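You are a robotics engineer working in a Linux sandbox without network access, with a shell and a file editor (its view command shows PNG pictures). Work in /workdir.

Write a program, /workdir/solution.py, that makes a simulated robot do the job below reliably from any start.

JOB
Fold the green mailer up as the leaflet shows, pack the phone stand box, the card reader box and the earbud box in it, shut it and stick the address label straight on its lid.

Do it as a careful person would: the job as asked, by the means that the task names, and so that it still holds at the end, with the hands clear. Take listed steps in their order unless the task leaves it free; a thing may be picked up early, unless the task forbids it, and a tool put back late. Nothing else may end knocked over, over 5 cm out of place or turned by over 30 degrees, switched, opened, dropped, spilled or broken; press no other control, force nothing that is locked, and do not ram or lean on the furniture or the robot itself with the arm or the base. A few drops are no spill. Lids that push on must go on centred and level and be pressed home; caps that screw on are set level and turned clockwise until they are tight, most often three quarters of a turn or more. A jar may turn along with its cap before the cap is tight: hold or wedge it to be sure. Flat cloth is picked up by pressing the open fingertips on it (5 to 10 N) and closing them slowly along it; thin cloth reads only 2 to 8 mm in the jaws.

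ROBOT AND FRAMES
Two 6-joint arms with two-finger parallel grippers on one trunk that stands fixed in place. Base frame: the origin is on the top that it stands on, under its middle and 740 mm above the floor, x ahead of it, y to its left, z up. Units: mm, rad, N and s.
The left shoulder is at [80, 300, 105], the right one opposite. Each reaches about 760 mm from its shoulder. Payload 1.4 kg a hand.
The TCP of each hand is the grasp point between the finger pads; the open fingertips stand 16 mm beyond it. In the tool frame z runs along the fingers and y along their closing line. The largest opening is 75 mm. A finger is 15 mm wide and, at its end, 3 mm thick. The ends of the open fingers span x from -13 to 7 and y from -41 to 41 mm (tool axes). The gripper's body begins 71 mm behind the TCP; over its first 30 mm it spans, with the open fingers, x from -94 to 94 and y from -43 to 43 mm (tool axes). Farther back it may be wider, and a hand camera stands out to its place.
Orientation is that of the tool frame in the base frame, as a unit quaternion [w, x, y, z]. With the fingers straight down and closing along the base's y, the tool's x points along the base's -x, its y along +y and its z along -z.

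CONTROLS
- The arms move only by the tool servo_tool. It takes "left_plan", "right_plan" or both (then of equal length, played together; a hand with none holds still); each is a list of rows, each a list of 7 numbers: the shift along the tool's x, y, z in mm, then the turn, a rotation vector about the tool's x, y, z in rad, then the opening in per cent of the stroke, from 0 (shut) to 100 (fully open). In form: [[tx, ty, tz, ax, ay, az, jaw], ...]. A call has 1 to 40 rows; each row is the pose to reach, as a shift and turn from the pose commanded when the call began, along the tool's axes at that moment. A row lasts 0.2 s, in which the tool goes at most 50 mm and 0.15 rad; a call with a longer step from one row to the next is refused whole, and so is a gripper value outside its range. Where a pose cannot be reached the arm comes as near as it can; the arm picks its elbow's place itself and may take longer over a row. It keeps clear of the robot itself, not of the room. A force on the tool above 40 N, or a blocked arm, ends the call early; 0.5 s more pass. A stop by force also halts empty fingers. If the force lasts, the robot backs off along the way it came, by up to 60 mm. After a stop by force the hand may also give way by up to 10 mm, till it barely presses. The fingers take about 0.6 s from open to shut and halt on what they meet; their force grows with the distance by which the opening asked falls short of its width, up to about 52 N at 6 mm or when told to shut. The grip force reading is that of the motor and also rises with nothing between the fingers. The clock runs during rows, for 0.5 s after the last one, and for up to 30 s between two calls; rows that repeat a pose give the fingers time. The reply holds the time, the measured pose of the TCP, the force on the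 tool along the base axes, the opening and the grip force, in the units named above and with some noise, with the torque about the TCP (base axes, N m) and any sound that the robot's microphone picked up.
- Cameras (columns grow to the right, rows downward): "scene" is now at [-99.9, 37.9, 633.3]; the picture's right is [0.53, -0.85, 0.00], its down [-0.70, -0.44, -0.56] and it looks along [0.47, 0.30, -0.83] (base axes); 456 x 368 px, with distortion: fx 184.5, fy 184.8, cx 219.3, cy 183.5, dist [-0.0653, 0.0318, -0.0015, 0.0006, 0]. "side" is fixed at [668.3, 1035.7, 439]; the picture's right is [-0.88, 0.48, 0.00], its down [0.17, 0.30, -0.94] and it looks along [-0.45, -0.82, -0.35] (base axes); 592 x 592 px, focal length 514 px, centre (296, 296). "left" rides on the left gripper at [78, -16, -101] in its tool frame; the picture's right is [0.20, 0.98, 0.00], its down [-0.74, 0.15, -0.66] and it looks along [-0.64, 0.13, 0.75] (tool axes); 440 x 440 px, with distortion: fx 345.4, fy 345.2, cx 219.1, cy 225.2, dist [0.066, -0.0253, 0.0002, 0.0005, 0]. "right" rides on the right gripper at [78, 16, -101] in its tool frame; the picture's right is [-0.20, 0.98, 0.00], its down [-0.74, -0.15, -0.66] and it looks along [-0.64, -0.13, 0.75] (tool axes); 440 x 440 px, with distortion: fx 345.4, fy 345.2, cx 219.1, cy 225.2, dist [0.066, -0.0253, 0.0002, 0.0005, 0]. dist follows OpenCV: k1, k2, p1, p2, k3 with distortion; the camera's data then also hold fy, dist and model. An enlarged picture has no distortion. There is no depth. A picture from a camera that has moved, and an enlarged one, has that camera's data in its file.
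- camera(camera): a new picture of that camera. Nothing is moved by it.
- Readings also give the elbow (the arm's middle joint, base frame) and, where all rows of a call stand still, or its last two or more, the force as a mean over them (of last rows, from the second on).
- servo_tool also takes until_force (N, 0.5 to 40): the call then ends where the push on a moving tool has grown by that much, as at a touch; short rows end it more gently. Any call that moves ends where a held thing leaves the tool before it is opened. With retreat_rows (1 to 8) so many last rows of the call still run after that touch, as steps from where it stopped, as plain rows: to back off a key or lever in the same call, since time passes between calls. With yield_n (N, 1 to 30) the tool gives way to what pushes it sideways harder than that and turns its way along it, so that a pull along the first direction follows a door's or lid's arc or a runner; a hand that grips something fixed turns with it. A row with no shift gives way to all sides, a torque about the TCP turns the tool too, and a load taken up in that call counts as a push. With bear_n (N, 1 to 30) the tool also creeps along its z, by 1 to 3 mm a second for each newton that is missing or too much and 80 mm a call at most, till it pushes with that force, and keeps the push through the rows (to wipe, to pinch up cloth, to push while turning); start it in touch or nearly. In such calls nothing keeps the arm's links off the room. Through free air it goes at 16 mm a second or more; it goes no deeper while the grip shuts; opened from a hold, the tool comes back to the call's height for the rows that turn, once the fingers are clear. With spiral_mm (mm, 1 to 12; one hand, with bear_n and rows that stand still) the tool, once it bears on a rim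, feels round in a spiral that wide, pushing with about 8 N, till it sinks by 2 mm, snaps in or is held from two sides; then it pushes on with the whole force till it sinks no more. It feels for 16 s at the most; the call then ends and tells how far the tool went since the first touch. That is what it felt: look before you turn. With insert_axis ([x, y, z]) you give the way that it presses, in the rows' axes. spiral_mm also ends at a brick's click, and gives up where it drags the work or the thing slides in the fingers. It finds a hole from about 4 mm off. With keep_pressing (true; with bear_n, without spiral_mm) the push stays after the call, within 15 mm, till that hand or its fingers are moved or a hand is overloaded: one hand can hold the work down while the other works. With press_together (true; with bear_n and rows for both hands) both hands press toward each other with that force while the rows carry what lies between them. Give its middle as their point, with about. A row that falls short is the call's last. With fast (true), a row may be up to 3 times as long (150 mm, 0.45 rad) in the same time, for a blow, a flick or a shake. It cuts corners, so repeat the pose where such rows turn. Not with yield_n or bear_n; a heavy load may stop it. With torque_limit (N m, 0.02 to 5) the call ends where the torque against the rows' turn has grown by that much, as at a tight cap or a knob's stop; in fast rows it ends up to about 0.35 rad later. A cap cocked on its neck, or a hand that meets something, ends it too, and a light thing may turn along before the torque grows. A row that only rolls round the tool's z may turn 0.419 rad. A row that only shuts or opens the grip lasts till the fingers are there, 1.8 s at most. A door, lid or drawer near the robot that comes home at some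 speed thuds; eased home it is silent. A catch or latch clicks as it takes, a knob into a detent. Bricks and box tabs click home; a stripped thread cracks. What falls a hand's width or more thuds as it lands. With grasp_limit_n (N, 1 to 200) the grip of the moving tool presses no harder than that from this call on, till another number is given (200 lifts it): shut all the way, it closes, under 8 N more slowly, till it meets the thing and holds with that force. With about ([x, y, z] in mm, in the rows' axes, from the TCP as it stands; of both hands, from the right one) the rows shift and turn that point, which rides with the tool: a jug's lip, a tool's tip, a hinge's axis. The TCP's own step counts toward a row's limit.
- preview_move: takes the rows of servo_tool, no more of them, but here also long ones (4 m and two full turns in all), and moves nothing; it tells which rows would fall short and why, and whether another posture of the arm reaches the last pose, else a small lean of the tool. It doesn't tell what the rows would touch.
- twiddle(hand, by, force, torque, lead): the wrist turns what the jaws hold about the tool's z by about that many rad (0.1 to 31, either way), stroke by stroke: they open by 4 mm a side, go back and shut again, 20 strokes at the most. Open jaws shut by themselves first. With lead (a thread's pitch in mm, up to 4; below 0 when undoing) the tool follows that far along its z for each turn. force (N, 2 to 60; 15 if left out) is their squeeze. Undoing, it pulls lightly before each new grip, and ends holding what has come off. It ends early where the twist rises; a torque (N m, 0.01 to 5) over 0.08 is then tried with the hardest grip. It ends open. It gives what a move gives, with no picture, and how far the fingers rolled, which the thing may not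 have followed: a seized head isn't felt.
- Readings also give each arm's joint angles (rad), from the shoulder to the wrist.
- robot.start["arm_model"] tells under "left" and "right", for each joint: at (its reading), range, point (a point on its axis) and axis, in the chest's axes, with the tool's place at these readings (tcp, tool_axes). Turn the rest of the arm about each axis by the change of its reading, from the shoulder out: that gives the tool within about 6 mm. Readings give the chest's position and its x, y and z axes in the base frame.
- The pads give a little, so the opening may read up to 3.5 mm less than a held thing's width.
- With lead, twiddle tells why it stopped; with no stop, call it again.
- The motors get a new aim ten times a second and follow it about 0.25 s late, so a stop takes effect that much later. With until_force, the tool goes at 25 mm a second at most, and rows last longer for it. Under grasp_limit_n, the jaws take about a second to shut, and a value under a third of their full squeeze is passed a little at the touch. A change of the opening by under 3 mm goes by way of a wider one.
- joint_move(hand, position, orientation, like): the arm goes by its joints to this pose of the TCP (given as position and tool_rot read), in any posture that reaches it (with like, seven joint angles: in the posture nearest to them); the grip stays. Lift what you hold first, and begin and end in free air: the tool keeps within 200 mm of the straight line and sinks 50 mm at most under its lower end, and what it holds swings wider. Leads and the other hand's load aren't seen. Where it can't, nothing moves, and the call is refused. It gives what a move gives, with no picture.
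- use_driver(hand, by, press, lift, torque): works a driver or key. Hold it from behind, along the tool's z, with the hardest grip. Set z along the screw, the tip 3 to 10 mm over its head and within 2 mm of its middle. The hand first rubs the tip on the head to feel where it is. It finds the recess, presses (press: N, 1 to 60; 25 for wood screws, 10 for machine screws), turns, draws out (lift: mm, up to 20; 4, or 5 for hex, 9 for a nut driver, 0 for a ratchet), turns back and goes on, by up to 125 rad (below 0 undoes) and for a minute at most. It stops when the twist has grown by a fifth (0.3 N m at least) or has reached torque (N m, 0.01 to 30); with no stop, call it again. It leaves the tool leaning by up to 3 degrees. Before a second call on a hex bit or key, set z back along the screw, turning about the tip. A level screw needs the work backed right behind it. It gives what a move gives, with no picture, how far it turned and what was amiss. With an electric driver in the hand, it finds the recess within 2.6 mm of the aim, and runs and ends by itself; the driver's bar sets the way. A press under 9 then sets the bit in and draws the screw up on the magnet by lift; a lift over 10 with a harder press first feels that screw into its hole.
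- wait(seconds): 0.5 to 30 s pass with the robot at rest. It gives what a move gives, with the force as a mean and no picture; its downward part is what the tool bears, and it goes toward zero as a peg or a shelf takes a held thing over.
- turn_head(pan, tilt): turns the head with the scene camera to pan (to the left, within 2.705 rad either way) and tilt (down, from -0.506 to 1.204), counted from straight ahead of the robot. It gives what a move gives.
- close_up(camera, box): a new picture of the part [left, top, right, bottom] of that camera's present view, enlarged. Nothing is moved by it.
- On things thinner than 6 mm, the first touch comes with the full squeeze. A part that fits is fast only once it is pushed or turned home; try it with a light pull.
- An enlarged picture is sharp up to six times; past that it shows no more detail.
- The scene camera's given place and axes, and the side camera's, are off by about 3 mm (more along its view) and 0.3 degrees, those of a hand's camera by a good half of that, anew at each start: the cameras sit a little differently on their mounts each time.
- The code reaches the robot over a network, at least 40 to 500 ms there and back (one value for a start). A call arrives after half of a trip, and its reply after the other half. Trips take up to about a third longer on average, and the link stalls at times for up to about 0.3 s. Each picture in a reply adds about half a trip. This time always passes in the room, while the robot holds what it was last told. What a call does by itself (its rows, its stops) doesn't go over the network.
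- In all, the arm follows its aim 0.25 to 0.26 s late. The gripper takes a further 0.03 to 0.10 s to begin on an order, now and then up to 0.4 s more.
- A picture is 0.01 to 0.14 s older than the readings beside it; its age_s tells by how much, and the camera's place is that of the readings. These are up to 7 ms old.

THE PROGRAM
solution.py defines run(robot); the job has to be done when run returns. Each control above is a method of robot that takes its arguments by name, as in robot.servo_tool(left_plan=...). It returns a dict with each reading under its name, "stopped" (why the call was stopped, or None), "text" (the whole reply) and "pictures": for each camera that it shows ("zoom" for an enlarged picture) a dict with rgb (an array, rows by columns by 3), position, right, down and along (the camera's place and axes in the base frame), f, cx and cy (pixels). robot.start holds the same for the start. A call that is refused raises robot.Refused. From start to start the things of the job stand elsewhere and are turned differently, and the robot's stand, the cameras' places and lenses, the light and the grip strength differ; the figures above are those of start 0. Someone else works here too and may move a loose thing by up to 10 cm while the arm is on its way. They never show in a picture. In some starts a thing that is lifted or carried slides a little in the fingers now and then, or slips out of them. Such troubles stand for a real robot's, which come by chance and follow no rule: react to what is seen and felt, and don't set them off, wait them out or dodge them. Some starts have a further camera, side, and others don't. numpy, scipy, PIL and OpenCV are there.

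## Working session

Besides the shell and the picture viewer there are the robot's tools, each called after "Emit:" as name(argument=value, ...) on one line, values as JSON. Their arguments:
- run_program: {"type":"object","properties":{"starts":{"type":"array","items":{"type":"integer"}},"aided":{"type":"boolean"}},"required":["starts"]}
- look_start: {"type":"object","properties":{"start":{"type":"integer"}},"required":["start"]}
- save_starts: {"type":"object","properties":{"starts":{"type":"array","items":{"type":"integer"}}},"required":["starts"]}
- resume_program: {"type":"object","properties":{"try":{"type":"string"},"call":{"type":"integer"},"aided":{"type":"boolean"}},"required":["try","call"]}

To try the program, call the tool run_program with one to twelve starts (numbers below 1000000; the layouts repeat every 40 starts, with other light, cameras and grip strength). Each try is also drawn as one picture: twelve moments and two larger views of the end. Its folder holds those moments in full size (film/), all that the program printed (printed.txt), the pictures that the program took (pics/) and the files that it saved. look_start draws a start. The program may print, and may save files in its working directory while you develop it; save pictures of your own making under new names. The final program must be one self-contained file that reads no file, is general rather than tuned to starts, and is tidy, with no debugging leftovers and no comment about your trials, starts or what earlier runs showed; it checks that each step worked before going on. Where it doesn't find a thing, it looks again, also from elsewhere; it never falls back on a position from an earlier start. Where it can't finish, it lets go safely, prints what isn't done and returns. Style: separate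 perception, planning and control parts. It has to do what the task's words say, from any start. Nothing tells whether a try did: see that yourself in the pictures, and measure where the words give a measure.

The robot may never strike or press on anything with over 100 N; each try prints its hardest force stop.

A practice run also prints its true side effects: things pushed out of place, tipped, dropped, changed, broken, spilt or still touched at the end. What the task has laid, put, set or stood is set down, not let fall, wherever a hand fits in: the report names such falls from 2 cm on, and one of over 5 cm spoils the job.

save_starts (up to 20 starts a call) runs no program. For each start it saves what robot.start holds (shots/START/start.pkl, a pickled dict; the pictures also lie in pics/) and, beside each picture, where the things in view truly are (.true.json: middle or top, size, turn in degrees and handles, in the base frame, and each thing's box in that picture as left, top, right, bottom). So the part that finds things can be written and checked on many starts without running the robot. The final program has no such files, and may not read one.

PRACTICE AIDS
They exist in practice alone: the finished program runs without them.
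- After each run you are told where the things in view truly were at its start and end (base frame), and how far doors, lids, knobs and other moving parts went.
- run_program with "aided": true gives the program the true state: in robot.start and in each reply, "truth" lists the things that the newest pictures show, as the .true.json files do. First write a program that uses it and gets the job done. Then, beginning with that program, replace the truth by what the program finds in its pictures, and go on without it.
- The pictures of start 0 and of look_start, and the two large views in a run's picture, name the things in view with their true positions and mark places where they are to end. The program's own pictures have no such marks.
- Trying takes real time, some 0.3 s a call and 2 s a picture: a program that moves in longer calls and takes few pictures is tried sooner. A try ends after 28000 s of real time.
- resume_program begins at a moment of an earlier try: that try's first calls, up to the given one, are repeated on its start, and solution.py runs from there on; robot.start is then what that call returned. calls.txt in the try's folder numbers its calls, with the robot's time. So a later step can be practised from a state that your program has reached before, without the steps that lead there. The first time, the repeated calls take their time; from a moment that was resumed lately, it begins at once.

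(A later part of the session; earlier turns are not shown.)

```bash
cd /workdir; d=$(ls -d runs/* | tail -1); echo $d; grep 'DONE\|FAIL\|: \|SOUND\|squeeze\|TRUE\|FIX\|STOP\|REGAIN\|PLAN' $d/log.txt | cut -c1-200 | sed 's/M\[.*t[0-9] //'
```

```text
runs/084_start25
  TRUE front=85 back=55 fe+=57 be+=35 outer+=12 top+=2 inner+=62 fe-=87 inner-=22
PLAN left 1.9 b-33 d64 -> b-98 d64 hold [-1.  0.]b135 d51
DONE again0 call 523 t=1027 [287.  63.] -30 front=86 back=58 fe+=58 be+=77 outer+=11 inner+=62 fe-=85 be-=87 outer-=51 top-=3 inner-=22
PLAN left 0.2 b90 d78 -> b90 d78 
PLAN left 0.8 b153 d33 -> b180 d42 hold [-49. 104.]b-167 d69
  STOP stopped in row 1 (left hand): the held thing left the tool; the comman
  squeeze [-27 -92  39] e [-3  2  5] f0 l0.0 w14.1 g11 [ 0 -3  4] fe-=90 be-=90 outer-=90 top-=40 inner-=128 Y85.78 z6.95
  squeeze [-26 -97  25] e [-1  3  1] f14 l200.0 w17.1 g2 [ 4  3 15] fe+=56 be+=83 outer+=10 inner+=62 fe-=90 be-=90 outer-=90 top-=43 inner-=126 Y86.21 z6.60
  squeeze [-26 -99  24] e [-1  1  1] f14 l5.0 w12.0 g4 [ 3  0 13] fe+=56 be+=83 outer+=10 inner+=62 fe-=90 be-=90 outer-=90 top-=52 inner-=123 Y92.33 z4.90
  squeeze [ -25 -101   23] e [-1 -1 -1] f26 l5.0 w8.9 g6 [ 2 -2 21] fe+=56 be+=83 outer+=10 inner+=62 fe-=90 be-=90 outer-=90 top-=60 inner-=120 Y96.89 z3.96
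  squeeze [ -25 -102   20] e [ 0 -2 -3] f38 l5.0 w9.2 g8 [ 3 -1 23] fe+=56 be+=82 outer+=10 inner+=62 fe-=90 be-=90 outer-=90 top-=73 inner-=107 Y96.97 z2.57
  SOUND heard: click, click
  squeeze [ -24 -104   16] e [ 1 -4 -7] f46 l5.0 w9.3 g9 [ 1  0 25] fe+=56 be+=82 outer+=10 inner+=62 fe-=90 be-=90 outer-=90 top-=80 inner-=100 Y96.89 z1.76
  TRUE fe+=56 be+=81 outer+=10 top+=2 inner+=61 fe-=90 be-=90 outer-=90 top-=82 inner-=97
DONE roll- call 572 t=1122 [300. -29.] -161 front=85 back=87 tuck=2 fe+=57 be+=83 outer+=9 inner+=64 fe-=90 be-=90 outer-=89 top-=81 inner-=99
PLAN right 2.7 b-144 d77 -> b-108 d38 hold [ -0. -29.]b98 d64
DONE againf call 589 t=1161 [300. -29.] -161 front=85 back=87 tuck=2 fe+=82 be+=84 outer+=9 inner+=62 fe-=90 be-=90 outer-=89 top-=81 inner-=99
PLAN right 0.6 b-131 d64 -> b-108 d38 hold [ 25. -19.]b65 d64
DONE curl+ call 616 t=1197 [300. -28.] -161 front=85 back=87 tuck=2 fe+=82 be+=84 outer+=34 inner+=64 fe-=90 be-=90 outer-=89 top-=81 inner-=99
PLAN right 1.7 b-156 d35 -> b180 d42 hold [ 24. -20.]b131 d64
  squeeze [-53  91  64] e [-29  -2  30] f0 l0.0 w0.0 g21 [ 1  0 10] front=88 fe+=82 be+=88 outer+=32 top+=2 inner+=68 inner-=98 Y150.32 z104.57
  squeeze [-57  91  58] e [-32  -9  35] f14 l200.0 w16.8 g0 [16  0 28] front=88 fe+=82 be+=87 outer+=32 inner+=68 fe-=90 outer-=90 top-=81 inner-=98 Y150.32 z104.57
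  squeeze [-31 100  26] e [-7  0  2] f14 l5.0 w0.0 g12 [-1  1  7] front=89 fe+=88 be+=72 outer+=28 inner+=67 fe-=90 outer-=90 top-=81 inner-=98 Y158.66 z100.72
  squeeze [-31 100  24] e [-6  0  0] f26 l5.0 w0.0 g11 [-4  1  7] front=90 fe+=88 be+=72 outer+=28 inner+=67 fe-=90 outer-=90 top-=81 inner-=98 Y158.66 z100.72
  squeeze [-28 102  21] e [-3  2 -2] f38 l5.0 w0.0 g11 [-6 -1 12] front=91 fe+=87 be+=72 outer+=28 inner+=67 fe-=90 outer-=90 top-=81 inner-=98 Y158.66 z100.72
  squeeze [-25 103  16] e [ 0  3 -7] f50 l5.0 w0.0 g11 [-3 -1 16] front=91 fe+=86 be+=72 outer+=28 inner+=67 fe-=90 outer-=90 top-=81 inner-=98 Y158.66 z100.72
  squeeze [-22 103  14] e [ 2  3 -9] f62 l5.0 w0.0 g12 [-3  1 20] front=91 fe+=86 be+=72 outer+=28 inner+=67 fe-=90 outer-=90 top-=81 inner-=98 Y158.66 z100.72
  squeeze [-22 104  13] e [  3   4 -10] f74 l5.0 w0.0 g11 [-5  0 27] front=91 fe+=86 be+=72 outer+=28 inner+=67 fe-=90 outer-=90 top-=81 inner-=98 Y158.66 z100.72
  squeeze [-22 106  11] e [  3   6 -12] f77 l4.0 w0.0 g12 [-2 -1 28] front=91 fe+=86 be+=72 outer+=28 inner+=67 fe-=90 outer-=90 top-=81 inner-=98 Y158.66 z100.72
  squeeze [-22 102  10] e [  3   2 -13] f77 l200.0 w19.8 g0 [-5 -4 24] front=91 fe+=84 be+=72 outer+=16 inner+=67 fe-=90 outer-=90 top-=81 inner-=98 Y178.76 z86.62
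  squeeze [-22 103  16] e [ 3  4 -7] f14 l200.0 w16.8 g0 [-5 -2  3] front=91 fe+=85 be+=69 outer+=20 inner+=67 fe-=90 outer-=90 top-=81 inner-=98 Y171.28 z92.87
  squeeze [-22 103  16] e [ 3  3 -7] f14 l4.0 w0.0 g11 [-3 -1  3] front=91 fe+=94 be+=69 outer+=23 inner+=67 fe-=90 outer-=90 top-=81 inner-=98 Y167.23 z95.76
  squeeze [-23 103  16] e [ 2  3 -7] f26 l4.0 w0.0 g12 [-1  0 11] front=91 fe+=93 be+=69 outer+=23 inner+=67 fe-=90 outer-=90 top-=81 inner-=98 Y167.23 z95.76
  squeeze [-17 105  10] e [  8   5 -13] f38 l4.0 w0.0 g12 [-4  0  7] front=91 fe+=92 be+=69 outer+=23 inner+=67 fe-=90 outer-=90 top-=81 inner-=98 Y167.07 z95.87
  squeeze [-15 106   7] e [ 10   7 -16] f50 l4.0 w0.0 g12 [-3  0 16] front=91 fe+=92 be+=69 outer+=23 inner+=67 fe-=90 outer-=90 top-=81 inner-=98 Y166.90 z95.98
  squeeze [-10 107   4] e [ 14   7 -19] f62 l4.0 w0.0 g11 [-8 -1 15] front=91 fe+=91 be+=69 outer+=23 inner+=67 fe-=90 outer-=90 top-=81 inner-=98 Y166.90 z95.98
  squeeze [ -8 108   1] e [ 17   8 -23] f74 l4.0 w0.0 g12 [-9 -1 20] front=91 fe+=91 be+=69 outer+=23 inner+=67 fe-=90 outer-=90 top-=81 inner-=98 Y166.74 z96.09
  squeeze [ -7 108  -1] e [ 18   8 -24] f86 l4.0 w0.0 g12 [-8  0 31] front=91 fe+=90 be+=69 outer+=23 inner+=67 fe-=90 outer-=90 top-=81 inner-=98 Y166.74 z96.09
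  squeeze [ -6 108  -1] e [ 18   9 -25] f89 l3.0 w0.0 g12 [-5 -1 36] front=91 fe+=90 be+=69 outer+=24 inner+=67 fe-=90 outer-=90 top-=81 inner-=98 Y166.41 z96.31
  squeeze [ -6 108  -2] e [ 18   8 -25] f89 l200.0 w19.8 g0 [-5 -2 33] front=91 fe+=85 be+=67 outer+=20 fe-=90 be-=90 outer-=90 top-=81 inner-=98 Y172.08 z92.28
  squeeze [-15 105   9] e [ 10   5 -14] f14 l200.0 w16.7 g0 [ 1 -1 -3] front=91 fe+=86 be+=66 outer+=20 fe-=90 be-=90 outer-=90 top-=81 inner-=98 Y171.44 z92.76
  squeeze [-14 105   8] e [ 11   5 -15] f14 l6.0 w0.1 g12 [1 0 0] front=91 back=84 fe+=95 be+=66 outer+=20 fe-=90 outer-=90 top-=81 inner-=98 Y171.28 z92.87
  squeeze [-14 105   8] e [ 11   5 -16] f26 l6.0 w0.1 g13 [-2  0  9] front=91 back=84 fe+=95 be+=66 outer+=21 fe-=90 outer-=90 top-=81 inner-=98 Y171.12 z92.99
  squeeze [-13 104   6] e [ 11   5 -17] f38 l6.0 w0.1 g13 [ 1  0 19] front=91 back=84 fe+=95 be+=67 outer+=21 fe-=90 outer-=90 top-=81 inner-=98 Y170.96 z93.11
  squeeze [-11 105   3] e [ 14   6 -20] f50 l6.0 w0.1 g12 [-1 -2 19] front=91 fe+=95 be+=67 outer+=21 fe-=90 be-=90 outer-=90 top-=81 inner-=98 Y170.80 z93.23
  squeeze [ -8 106   0] e [ 16   6 -23] f62 l6.0 w0.1 g12 [-1 -1 26] front=91 back=84 fe+=95 be+=67 outer+=21 fe-=90 outer-=90 top-=81 inner-=98 Y170.64 z93.35
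  squeeze [ -8 107   0] e [ 17   7 -23] f70 l6.0 w0.1 g12 [-6 -2 26] front=91 fe+=94 be+=67 outer+=21 fe-=90 be-=90 outer-=90 top-=81 inner-=98 Y170.48 z93.46
  squeeze [ -7 107  -1] e [ 18   7 -25] f78 l6.0 w0.1 g12 [-4 -4 33] front=91 fe+=94 be+=67 outer+=21 fe-=90 be-=90 outer-=90 top-=81 inner-=98 Y170.32 z93.58
  squeeze [ -6 107  -2] e [ 18   7 -25] f81 l5.0 w0.1 g12 [-7 -3 33] front=91 fe+=93 be+=67 outer+=21 fe-=90 be-=90 outer-=90 top-=81 inner-=98 Y170.00 z93.82
  squeeze [ -6 108  -3] e [ 19   8 -26] f81 l200.0 w19.5 g0 [ 1  0 29] front=91 fe+=85 be+=65 outer+=18 fe-=90 be-=90 outer-=90 top-=81 inner-=98 Y174.59 z90.32
  squeeze [-13 105   8] e [ 12   5 -15] f14 l200.0 w17.0 g0 [ 0  1 -3] front=91 fe+=88 be+=64 outer+=18 fe-=90 be-=90 outer-=90 top-=81 inner-=98 Y174.43 z90.44
  squeeze [-12 105   7] e [ 12   5 -16] f14 l5.0 w0.1 g10 [-2  0  0] front=91 fe+=96 be+=64 outer+=19 fe-=90 be-=90 outer-=90 top-=81 inner-=98 Y174.27 z90.57
  squeeze [-11 105   6] e [ 14   5 -17] f26 l5.0 w0.1 g9 [-1 -1  4] front=91 fe+=96 be+=64 outer+=19 fe-=90 be-=90 outer-=90 top-=81 inner-=98 Y174.12 z90.69
  squeeze [ -9 106   5] e [ 16   6 -19] f38 l5.0 w0.1 g10 [0 1 8] front=91 fe+=96 be+=64 outer+=19 fe-=90 be-=90 outer-=90 top-=81 inner-=98 Y173.96 z90.82
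  squeeze [ -8 106   4] e [ 17   6 -20] f50 l5.0 w0.1 g10 [-2  0 18] front=91 fe+=96 be+=64 outer+=19 fe-=90 be-=90 outer-=90 top-=81 inner-=98 Y173.81 z90.94
  squeeze [ -5 106  -1] e [ 19   6 -24] f62 l5.0 w0.1 g9 [-3 -1 21] front=91 fe+=96 be+=64 outer+=19 fe-=90 be-=90 outer-=90 top-=81 inner-=98 Y173.65 z91.06
  squeeze [ -6 107  -1] e [ 19   7 -24] f74 l5.0 w0.1 g10 [-9 -4 26] front=91 fe+=96 be+=65 outer+=19 fe-=90 be-=90 outer-=90 top-=81 inner-=98 Y173.65 z91.06
  squeeze [ -4 108  -2] e [ 20   8 -25] f85 l5.0 w0.1 g10 [-11  -4  29] front=91 fe+=94 be+=65 outer+=19 fe-=90 be-=90 outer-=90 top-=81 inner-=98 Y173.49 z91.18
  squeeze [ -4 109  -3] e [ 21   9 -26] f91 l5.0 w0.1 g9 [-8 -5 35] front=91 fe+=94 be+=65 outer+=19 fe-=90 be-=90 outer-=90 top-=81 inner-=98 Y173.34 z91.31
  squeeze [ -3 108  -3] e [ 22   8 -26] f94 l4.0 w0.1 g10 [-3 -1 40] front=91 fe+=94 be+=65 outer+=19 fe-=90 be-=90 outer-=90 top-=81 inner-=98 Y173.02 z91.55
  squeeze [ -4 109  -3] e [ 21   9 -26] f94 l200.0 w20.0 g0 [ 1  0 38] front=91 fe+=84 be+=62 outer+=14 fe-=90 be-=90 outer-=90 top-=81 inner-=98 Y181.62 z84.18
FIX {'back ear+': '84>56'}
lock_side: the tabs did not click
FIX {'outer+': '78>14'}
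PLAN right 2.0 b-156 d35 -> b180 d42 hold [ 24. -20.]b131 d64
  squeeze [-30  94  34] e [0 0 0] f0 l0.0 w2.8 g14 [-3 -1  3] fe+=82 be+=93 outer+=20 top+=3 inner+=81 top-=81 inner-=99 Y155.23 z90.28
  squeeze [-37 100  27] e [-6  0  4] f14 l200.0 w17.4 g0 [-3 -3  7] front=91 fe+=81 be+=85 outer+=10 top+=3 inner+=81 fe-=90 outer-=90 top-=81 inner-=99 Y170.61 z79.57
  squeeze [-37 100  27] e [-6  0  3] f14 l5.0 w2.2 g29 [2 0 6] front=91 fe+=88 be+=92 outer+=16 top+=3 inner+=81 fe-=90 outer-=90 top-=81 inner-=99 Y160.71 z87.22
  squeeze [-35 101  25] e [-5  1  2] f26 l5.0 w2.3 g29 [-3 -1 15] front=91 fe+=88 be+=92 outer+=16 top+=3 inner+=81 fe-=90 outer-=90 top-=81 inner-=99 Y160.71 z87.22
  squeeze [-34 101  22] e [-3  1 -1] f38 l5.0 w2.3 g29 [-2 -1 17] front=91 fe+=88 be+=92 outer+=16 top+=3 inner+=81 fe-=90 outer-=90 top-=81 inner-=99 Y160.71 z87.22
  squeeze [-31 103  18] e [ 0  3 -5] f50 l5.0 w2.3 g29 [-7 -2 18] front=91 fe+=88 be+=92 outer+=16 top+=3 inner+=81 fe-=90 outer-=90 top-=81 inner-=99 Y160.71 z87.22
  squeeze [-29 102  16] e [ 2  3 -7] f62 l5.0 w2.3 g29 [-2  0 20] front=91 fe+=88 be+=92 outer+=16 top+=3 inner+=81 fe-=90 outer-=90 top-=81 inner-=99 Y160.71 z87.22
  squeeze [-29 102  16] e [ 2  3 -8] f74 l5.0 w2.3 g29 [-5 -1 30] front=91 fe+=88 be+=92 outer+=16 top+=3 inner+=81 fe-=90 outer-=90 top-=81 inner-=99 Y160.82 z87.24
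  squeeze [-29 103  15] e [ 2  3 -8] f77 l4.0 w2.3 g29 [ 0  1 32] front=91 fe+=88 be+=92 outer+=16 top+=3 inner+=81 fe-=90 outer-=90 top-=81 inner-=99 Y160.82 z87.24
  squeeze [-28 108  14] e [  2   8 -10] f77 l200.0 w20.5 g0 [-6 -1 25] front=91 fe+=79 be+=82 outer+=7 top+=3 inner+=81 fe-=90 outer-=90 top-=81 inner-=99 Y174.82 z76.07
  squeeze [-34 105  21] e [-3  5 -3] f14 l200.0 w16.7 g1 [-4 -1  5] front=91 fe+=79 be+=81 outer+=6 top+=2 inner+=80 fe-=90 outer-=90 top-=81 inner-=99 Y175.30 z75.93
  squeeze [-34 104  20] e [-3  4 -3] f14 l4.0 w3.0 g4 [0 1 4] front=91 fe+=84 be+=90 outer+=14 top+=2 inner+=80 fe-=90 outer-=90 top-=81 inner-=99 Y164.79 z84.92
  squeeze [-33 103  20] e [-3  3 -4] f26 l4.0 w3.0 g4 [ 1  0 15] front=91 fe+=84 be+=90 outer+=14 top+=2 inner+=80 fe-=90 outer-=90 top-=81 inner-=99 Y164.65 z85.03
  squeeze [-33 104  19] e [-3  4 -4] f38 l4.0 w2.9 g4 [-5 -1 14] front=91 fe+=84 be+=90 outer+=14 top+=2 inner+=80 fe-=90 outer-=90 top-=81 inner-=99 Y164.65 z85.03
  squeeze [-31 105  16] e [ 0  5 -7] f50 l4.0 w2.9 g4 [-3 -1 14] front=91 fe+=84 be+=90 outer+=14 top+=2 inner+=80 fe-=90 outer-=90 top-=80 inner-=99 Y164.65 z85.03
  squeeze [-28 104  13] e [  2   4 -10] f62 l4.0 w3.3 g5 [-7  1 22] front=91 fe+=84 be+=90 outer+=14 top+=2 inner+=80 fe-=90 outer-=90 top-=80 inner-=99 Y164.65 z85.03
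  squeeze [-28 104  11] e [  3   5 -12] f74 l4.0 w3.3 g5 [-1  2 28] front=91 fe+=84 be+=90 outer+=14 top+=2 inner+=80 fe-=90 outer-=90 top-=80 inner-=99 Y164.65 z85.03
  squeeze [-27 105  11] e [  4   5 -12] f79 l4.0 w3.2 g4 [-6  1 27] front=91 fe+=84 be+=90 outer+=14 top+=2 inner+=80 fe-=90 outer-=90 top-=80 inner-=99 Y164.65 z85.03
  squeeze [-27 105  11] e [  4   5 -12] f85 l4.0 w3.2 g6 [-7 -1 30] front=91 fe+=84 be+=89 outer+=14 top+=2 inner+=80 fe-=90 outer-=90 top-=80 inner-=99 Y165.08 z84.71
  squeeze [-27 106  10] e [  4   6 -13] f88 l3.0 w3.3 g5 [-7 -2 35] front=91 fe+=84 be+=89 outer+=14 top+=2 inner+=80 fe-=90 outer-=90 top-=80 inner-=99 Y165.52 z84.38
  squeeze [-24 109   8] e [  7   9 -15] f88 l200.0 w20.4 g0 [-8 -1 28] front=91 fe+=77 be+=82 outer+=6 top+=2 inner+=80 fe-=90 outer-=90 top-=80 inner-=99 Y176.92 z74.77
  squeeze [-27 106  15] e [ 3  6 -8] f14 l200.0 w17.5 g0 [2 2 1] front=91 fe+=76 be+=81 outer+=5 top+=2 inner+=80 fe-=90 outer-=90 top-=80 inner-=99 Y177.66 z74.23
  squeeze [-26 104  14] e [ 5  4 -9] f14 l6.0 w2.9 g9 [-1 -1  3] front=91 fe+=81 be+=86 outer+=10 top+=2 inner+=80 fe-=90 outer-=90 top-=80 inner-=99 Y171.45 z80.09
  squeeze [-26 103  14] e [ 4  3 -9] f26 l6.0 w2.9 g8 [0 2 8] front=91 fe+=81 be+=86 outer+=9 top+=2 inner+=80 fe-=90 outer-=90 top-=80 inner-=99 Y172.81 z78.88
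  squeeze [-25 104  13] e [  6   4 -11] f38 l6.0 w2.9 g9 [ 0  0 15] front=91 fe+=81 be+=86 outer+=9 top+=2 inner+=80 fe-=90 outer-=90 top-=80 inner-=99 Y172.81 z78.88
  squeeze [-22 105  10] e [  9   5 -13] f50 l6.0 w3.0 g9 [-4  0 16] front=91 fe+=81 be+=86 outer+=8 top+=2 inner+=80 fe-=90 outer-=90 top-=80 inner-=99 Y174.02 z77.78
  squeeze [-20 106   7] e [ 11   6 -16] f62 l6.0 w3.0 g10 [-7  0 19] front=91 fe+=80 be+=86 outer+=8 top+=2 inner+=80 fe-=90 outer-=90 top-=80 inner-=99 Y174.29 z77.54
  squeeze [-19 107   6] e [ 11   7 -17] f74 l6.0 w3.2 g9 [-4 -4 26] front=91 fe+=80 be+=85 outer+=8 top+=2 inner+=80 fe-=90 outer-=90 top-=80 inner-=99 Y174.55 z77.29
  squeeze [-18 106   5] e [ 12   6 -18] f81 l6.0 w3.2 g10 [ 0  0 30] front=91 fe+=80 be+=85 outer+=7 top+=2 inner+=80 fe-=90 outer-=90 top-=80 inner-=99 Y174.81 z77.04
  squeeze [-18 106   5] e [ 12   6 -18] f84 l5.0 w3.2 g8 [-5  0 32] front=91 fe+=80 be+=84 outer+=7 top+=2 inner+=80 fe-=90 outer-=90 top-=80 inner-=99 Y175.46 z76.53
  squeeze [-11 110  -2] e [ 20  10 -25] f84 l200.0 w20.6 g0 [ 0  1 24] front=91 fe+=79 be+=82 outer+=2 top+=2 inner+=79 fe-=90 outer-=90 top-=80 inner-=99 Y182.54 z69.49
  squeeze [-17 106   9] e [ 14   6 -14] f14 l200.0 w17.4 g0 [-1  0 -3] front=91 fe+=79 be+=82 outer+=7 top+=2 inner+=79 fe-=90 outer-=90 top-=80 inner-=99 Y176.16 z76.40
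  squeeze [-18 105  10] e [ 13   5 -13] f14 l5.0 w2.7 g9 [3 1 1] front=91 fe+=81 be+=84 outer+=10 top+=2 inner+=79 fe-=90 outer-=90 top-=80 inner-=99 Y171.73 z80.47
  squeeze [-17 104   8] e [ 14   4 -15] f26 l5.0 w3.2 g6 [0 1 7] front=91 fe+=81 be+=84 outer+=10 top+=2 inner+=79 fe-=90 outer-=90 top-=80 inner-=99 Y171.73 z80.47
  squeeze [-16 104   7] e [ 15   4 -16] f38 l5.0 w3.2 g6 [ 1  1 10] front=91 fe+=81 be+=83 outer+=10 top+=2 inner+=79 fe-=90 outer-=90 top-=80 inner-=99 Y171.73 z80.47
  squeeze [-14 105   4] e [ 17   5 -19] f50 l5.0 w3.2 g6 [ 1  0 14] front=91 fe+=81 be+=83 outer+=6 top+=2 inner+=79 fe-=90 outer-=90 top-=80 inner-=99 Y176.94 z75.63
  squeeze [-10 105   1] e [ 20   5 -22] f62 l5.0 w3.2 g7 [-7  0 18] front=91 fe+=81 be+=83 outer+=6 top+=2 inner+=79 fe-=90 outer-=90 top-=80 inner-=99 Y177.20 z75.37
  squeeze [ -8 106  -2] e [ 23   6 -25] f74 l5.0 w3.1 g6 [ 0  1 26] front=91 fe+=81 be+=83 outer+=5 top+=2 inner+=79 fe-=90 outer-=90 top-=80 inner-=99 Y178.86 z73.67
  squeeze [ -7 107  -3] e [ 23   7 -26] f85 l5.0 w3.1 g7 [-2 -1 36] front=91 fe+=81 be+=83 outer+=4 top+=2 inner+=79 fe-=90 outer-=90 top-=80 inner-=99 Y180.35 z72.07
  squeeze [ -7 106  -4] e [ 24   6 -27] f88 l4.0 w3.1 g6 [ 4  2 34] front=91 fe+=81 be+=83 outer+=3 top+=2 inner+=79 fe-=90 outer-=90 top-=80 inner-=99 Y180.72 z71.67
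  squeeze [ -8 112  -3] e [ 23  12 -26] f88 l200.0 w20.1 g0 [ 0  1 33] front=91 fe+=75 be+=82 outer+=2 top+=2 inner+=79 fe-=90 outer-=90 top-=80 inner-=99 Y182.52 z69.98
FIX {'outer+': '77>7'}
lock_side: the tabs did not click
    try: s.attempt(f,*a,tries=tries)
<run_path>.Trouble: the tabs did not click
```

```bash
cd /workdir; wc -l dev/p*.py dev/x.py dev/e.py; awk '/PLAN right 1.7/{f=1} f{print}' runs/084_start25/log.txt | cut -c1-260 | head -40
```

```text
   172 dev/p0_geom.py
   358 dev/p1_see.py
   173 dev/p1_v1.py
   288 dev/p1_v2.py
   136 dev/p2_arm.py
    86 dev/p2_old.py
   199 dev/p3_ctl.py
   431 dev/p4_plan.py
   672 dev/p5_moves.py
   252 dev/p5_old.py
   286 dev/p5_v2.py
   686 dev/p5_v3.py
   198 dev/p6_v2.py
   502 dev/p6_work.py
   369 dev/p7_eyes.py
   330 dev/p7_v1.py
   291 dev/p8_job.py
    51 dev/paper.py
   128 dev/x.py
    32 dev/e.py
  5640 total
PLAN right 1.7 b-156 d35 -> b180 d42 hold [ 24. -20.]b131 d64
   see92 left True 51/66 err [0 2] 0.3 t0 0.2s
  feel -1.8
  down [ 25 -25   3] e [ 1 -6 -3] f0 l0.0 w0.0 g44 [ 1  0 19] M[1 2] y-0 t0 front=86 back=88 outer+=34 top+=3 inner+=63
   see93 right True 33/44 err [0 2] 0.3 t0 0.2s
   see94 scene True 206/277 err [0 2] 0.3 t0 0.2s
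  near [-25 180  74] e [-1  2  0] f0 l0.0 w43.5 g0 [ 3 -2 -1] M[0 2] y-0 t0 back=88 top+=3 inner+=63 top-=82 inner-=98
   [-23 162  73] e [1 0 1] f0 l0.6 w43.5 g0 [-3  3  1] M[0 2] y-0 t0 back=88 top+=3 inner+=64 top-=82 inner-=98
   [-25  97  96] e [-1  0  3] f0 l2.3 w42.6 g0 [-4  2  0] M[0 2] y-0 t0 outer+=54 top+=6 inner+=88 inner-=98
   [-24  97  95] e [0 0 2] f1 l1.6 w42.6 g0 [2 1 0] M[0 2] y1 t0 outer+=54 top+=6 inner+=89 inner-=98
   [-23  97  94] e [ 1 -1  1] f3 l0.2 w42.6 g0 [3 0 1] M[0 2] y1 t0 outer+=54 top+=6 inner+=90 inner-=98
   [-28  80  95] e [-4  1  5] f0 l4.7 w44.3 g0 [-1  2  3] M[0 2] y1 t0 fe+=83 be+=85 outer+=47 top+=8 inner+=105 inner-=98
   [-28  75  90] e [-4  0  4] f3 l4.3 w46.2 g0 [2 3 5] M[0 2] y1 t0 fe+=82 be+=84 outer+=44 top+=9 inner+=111 inner-=98
   [-42  73  88] e [-18   5  16] f5 l14.5 w47.1 g0 [0 3 8] M[0 2] y1 t0 front=86 fe+=82 be+=84 outer+=44 top+=9 inner+=111 inner-=98
   [-43  76  85] e [-19   9  12] f10 l10.6 w47.0 g0 [ 0  3 11] M[0 2] y1 t0 front=86 fe+=82 be+=84 outer+=43 top+=9 inner+=111 inner-=98
   [-46  87  70] e [-22  20   9] f12 l-1.8 w41.8 g0 [ 2  4 10] M[0 2] y1 t0 front=86 fe+=82 be+=84 outer+=40 top+=10 inner+=112 inner-=98
   [-47  95  63] e [-23  24  13] f11 l-8.0 w34.1 g1 [ 1  5 10] M[0 2] y1 t0 front=87 fe+=82 be+=83 outer+=38 top+=10 inner+=113 inner-=98
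   [-45  98  61] e [-21  27  10] f8 l-12.2 w34.2 g2 [1 3 8] M[0 2] y1 t0 front=87 fe+=81 be+=82 outer+=32 top+=10 inner+=114 inner-=98
   [-48  95  63] e [-24  18  19] f4 l-5.6 w26.8 g2 [1 5 8] M[0 2] y1 t0 front=88 fe+=86 be+=86 outer+=34 top+=10 inner+=114 inner-=98
   [-50  97  64] e [-26  12  25] f2 l-4.6 w18.1 g2 [ 3  5 11] M[0 2] y1 t0 front=88 fe+=86 be+=86 outer+=34 top+=10 inner+=114 inner-=98
   [-50  97  63] e [-26  11  25] f0 l-4.0 w18.1 g2 [ 2  7 10] M[0 2] y1 t0 front=88 fe+=86 be+=86 outer+=34 top+=10 inner+=114 inner-=98
   [-50  96  64] e [-26  11  26] f0 l-3.6 w18.1 g2 [ 2  7 10] M[0 2] y1 t0 front=88 fe+=87 be+=87 outer+=34 top+=10 inner+=114 inner-=98
   [-50  96  64] e [-26  11  26] f0 l-3.6 w18.1 g2 [ 2  6 10] M[0 2] y1 t0 front=88 fe+=87 be+=87 outer+=34 top+=10 inner+=114 inner-=98
  squeeze [-53  91  64] e [-29  -2  30] f0 l0.0 w0.0 g21 [ 1  0 10] M[1 2] y-0 t0 front=88 fe+=82 be+=88 outer+=32 top+=2 inner+=68 inner-=98 Y150.32 z104.57
  squeeze [-57  91  58] e [-32  -9  35] f14 l200.0 w16.8 g0 [16  0 28] M[0 2] y1 t0 front=88 fe+=82 be+=87 outer+=32 inner+=68 fe-=90 outer-=90 top-=81 inner-=98 Y150.32 z104.57
  squeeze [-31 100  26] e [-7  0  2] f14 l5.0 w0.0 g12 [-1  1  7] M[0 3] y-0 t0 front=89 fe+=88 be+=72 outer+=28 inner+=67 fe-=90 outer-=90 top-=81 inner-=98 Y158.66 z100.72
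  squeeze [-31 100  24] e [-6  0  0] f26 l5.0 w0.0 g11 [-4  1  7] M[0 3] y-0 t0 front=90 fe+=88 be+=72 outer+=28 inner+=67 fe-=90 outer-=90 top-=81 inner-=98 Y158.66 z100.72
  squeeze [-28 102  21] e [-3  2 -2] f38 l5.0 w0.0 g11 [-6 -1 12] M[1 3] y-0 t0 front=91 fe+=87 be+=72 outer+=28 inner+=67 fe-=90 outer-=90 top-=81 inner-=98 Y158.66 z100.72
  squeeze [-25 103  16] e [ 0  3 -7] f50 l5.0 w0.0 g11 [-3 -1 16] M[1 3] y-0 t0 front=91 fe+=86 be+=72 outer+=28 inner+=67 fe-=90 outer-=90 top-=81 inner-=98 Y158.66 z100.72
  squeeze [-22 103  14] e [ 2  3 -9] f62 l5.0 w0.0 g12 [-3  1 20] M[3 3] y-1 t0 front=91 fe+=86 be+=72 outer+=28 inner+=67 fe-=90 outer-=90 top-=81 inner-=98 Y158.66 z100.72
  squeeze [-22 104  13] e [  3   4 -10] f74 l5.0 w0.0 g11 [-5  0 27] M[3 3] y-1 t1 front=91 fe+=86 be+=72 outer+=28 inner+=67 fe-=90 outer-=90 top-=81 inner-=98 Y158.66 z100.72
  squeeze [-22 106  11] e [  3   6 -12] f77 l4.0 w0.0 g12 [-2 -1 28] M[3 3] y-1 t2 front=91 fe+=86 be+=72 outer+=28 inner+=67 fe-=90 outer-=90 top-=81 inner-=98 Y158.66 z100.72
  squeeze [-22 102  10] e [  3   2 -13] f77 l200.0 w19.8 g0 [-5 -4 24] M[4 5] y-1 t5 front=91 fe+=84 be+=72 outer+=16 inner+=67 fe-=90 outer-=90 top-=81 inner-=98 Y178.76 z86.62
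  squeeze [-22 103  16] e [ 3  4 -7] f14 l200.0 w16.8 g0 [-5 -2  3] M[7 8] y-3 t0 front=91 fe+=85 be+=69 outer+=20 inner+=67 fe-=90 outer-=90 top-=81 inner-=98 Y171.28 z92.87
  squeeze [-22 103  16] e [ 3  3 -7] f14 l4.0 w0.0 g11 [-3 -1  3] M[7 8] y-4 t0 front=91 fe+=94 be+=69 outer+=23 inner+=67 fe-=90 outer-=90 top-=81 inner-=98 Y167.23 z95.76
  squeeze [-23 103  16] e [ 2  3 -7] f26 l4.0 w0.0 g12 [-1  0 11] M[7 8] y-4 t0 front=91 fe+=93 be+=69 outer+=23 inner+=67 fe-=90 outer-=90 top-=81 inner-=98 Y167.23 z95.76
  squeeze [-17 105  10] e [  8   5 -13] f38 l4.0 w0.0 g12 [-4  0  7] M[10  8] y-4 t0 front=91 fe+=92 be+=69 outer+=23 inner+=67 fe-=90 outer-=90 top-=81 inner-=98 Y167.07 z95.87
  squeeze [-15 106   7] e [ 10   7 -16] f50 l4.0 w0.0 g12 [-3  0 16] M[10  8] y-4 t0 front=91 fe+=92 be+=69 outer+=23 inner+=67 fe-=90 outer-=90 top-=81 inner-=98 Y166.90 z95.98
  squeeze [-10 107   4] e [ 14   7 -19] f62 l4.0 w0.0 g11 [-8 -1 15] M[12  8] y-4 t0 front=91 fe+=91 be+=69 outer+=23 inner+=67 fe-=90 outer-=90 top-=81 inner-=98 Y166.90 z95.98
  squeeze [ -8 108   1] e [ 17   8 -23] f74 l4.0 w0.0 g12 [-9 -1 20] M[12  8] y-4 t0 front=91 fe+=91 be+=69 outer+=23 inner+=67 fe-=90 outer-=90 top-=81 inner-=98 Y166.74 z96.09
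```

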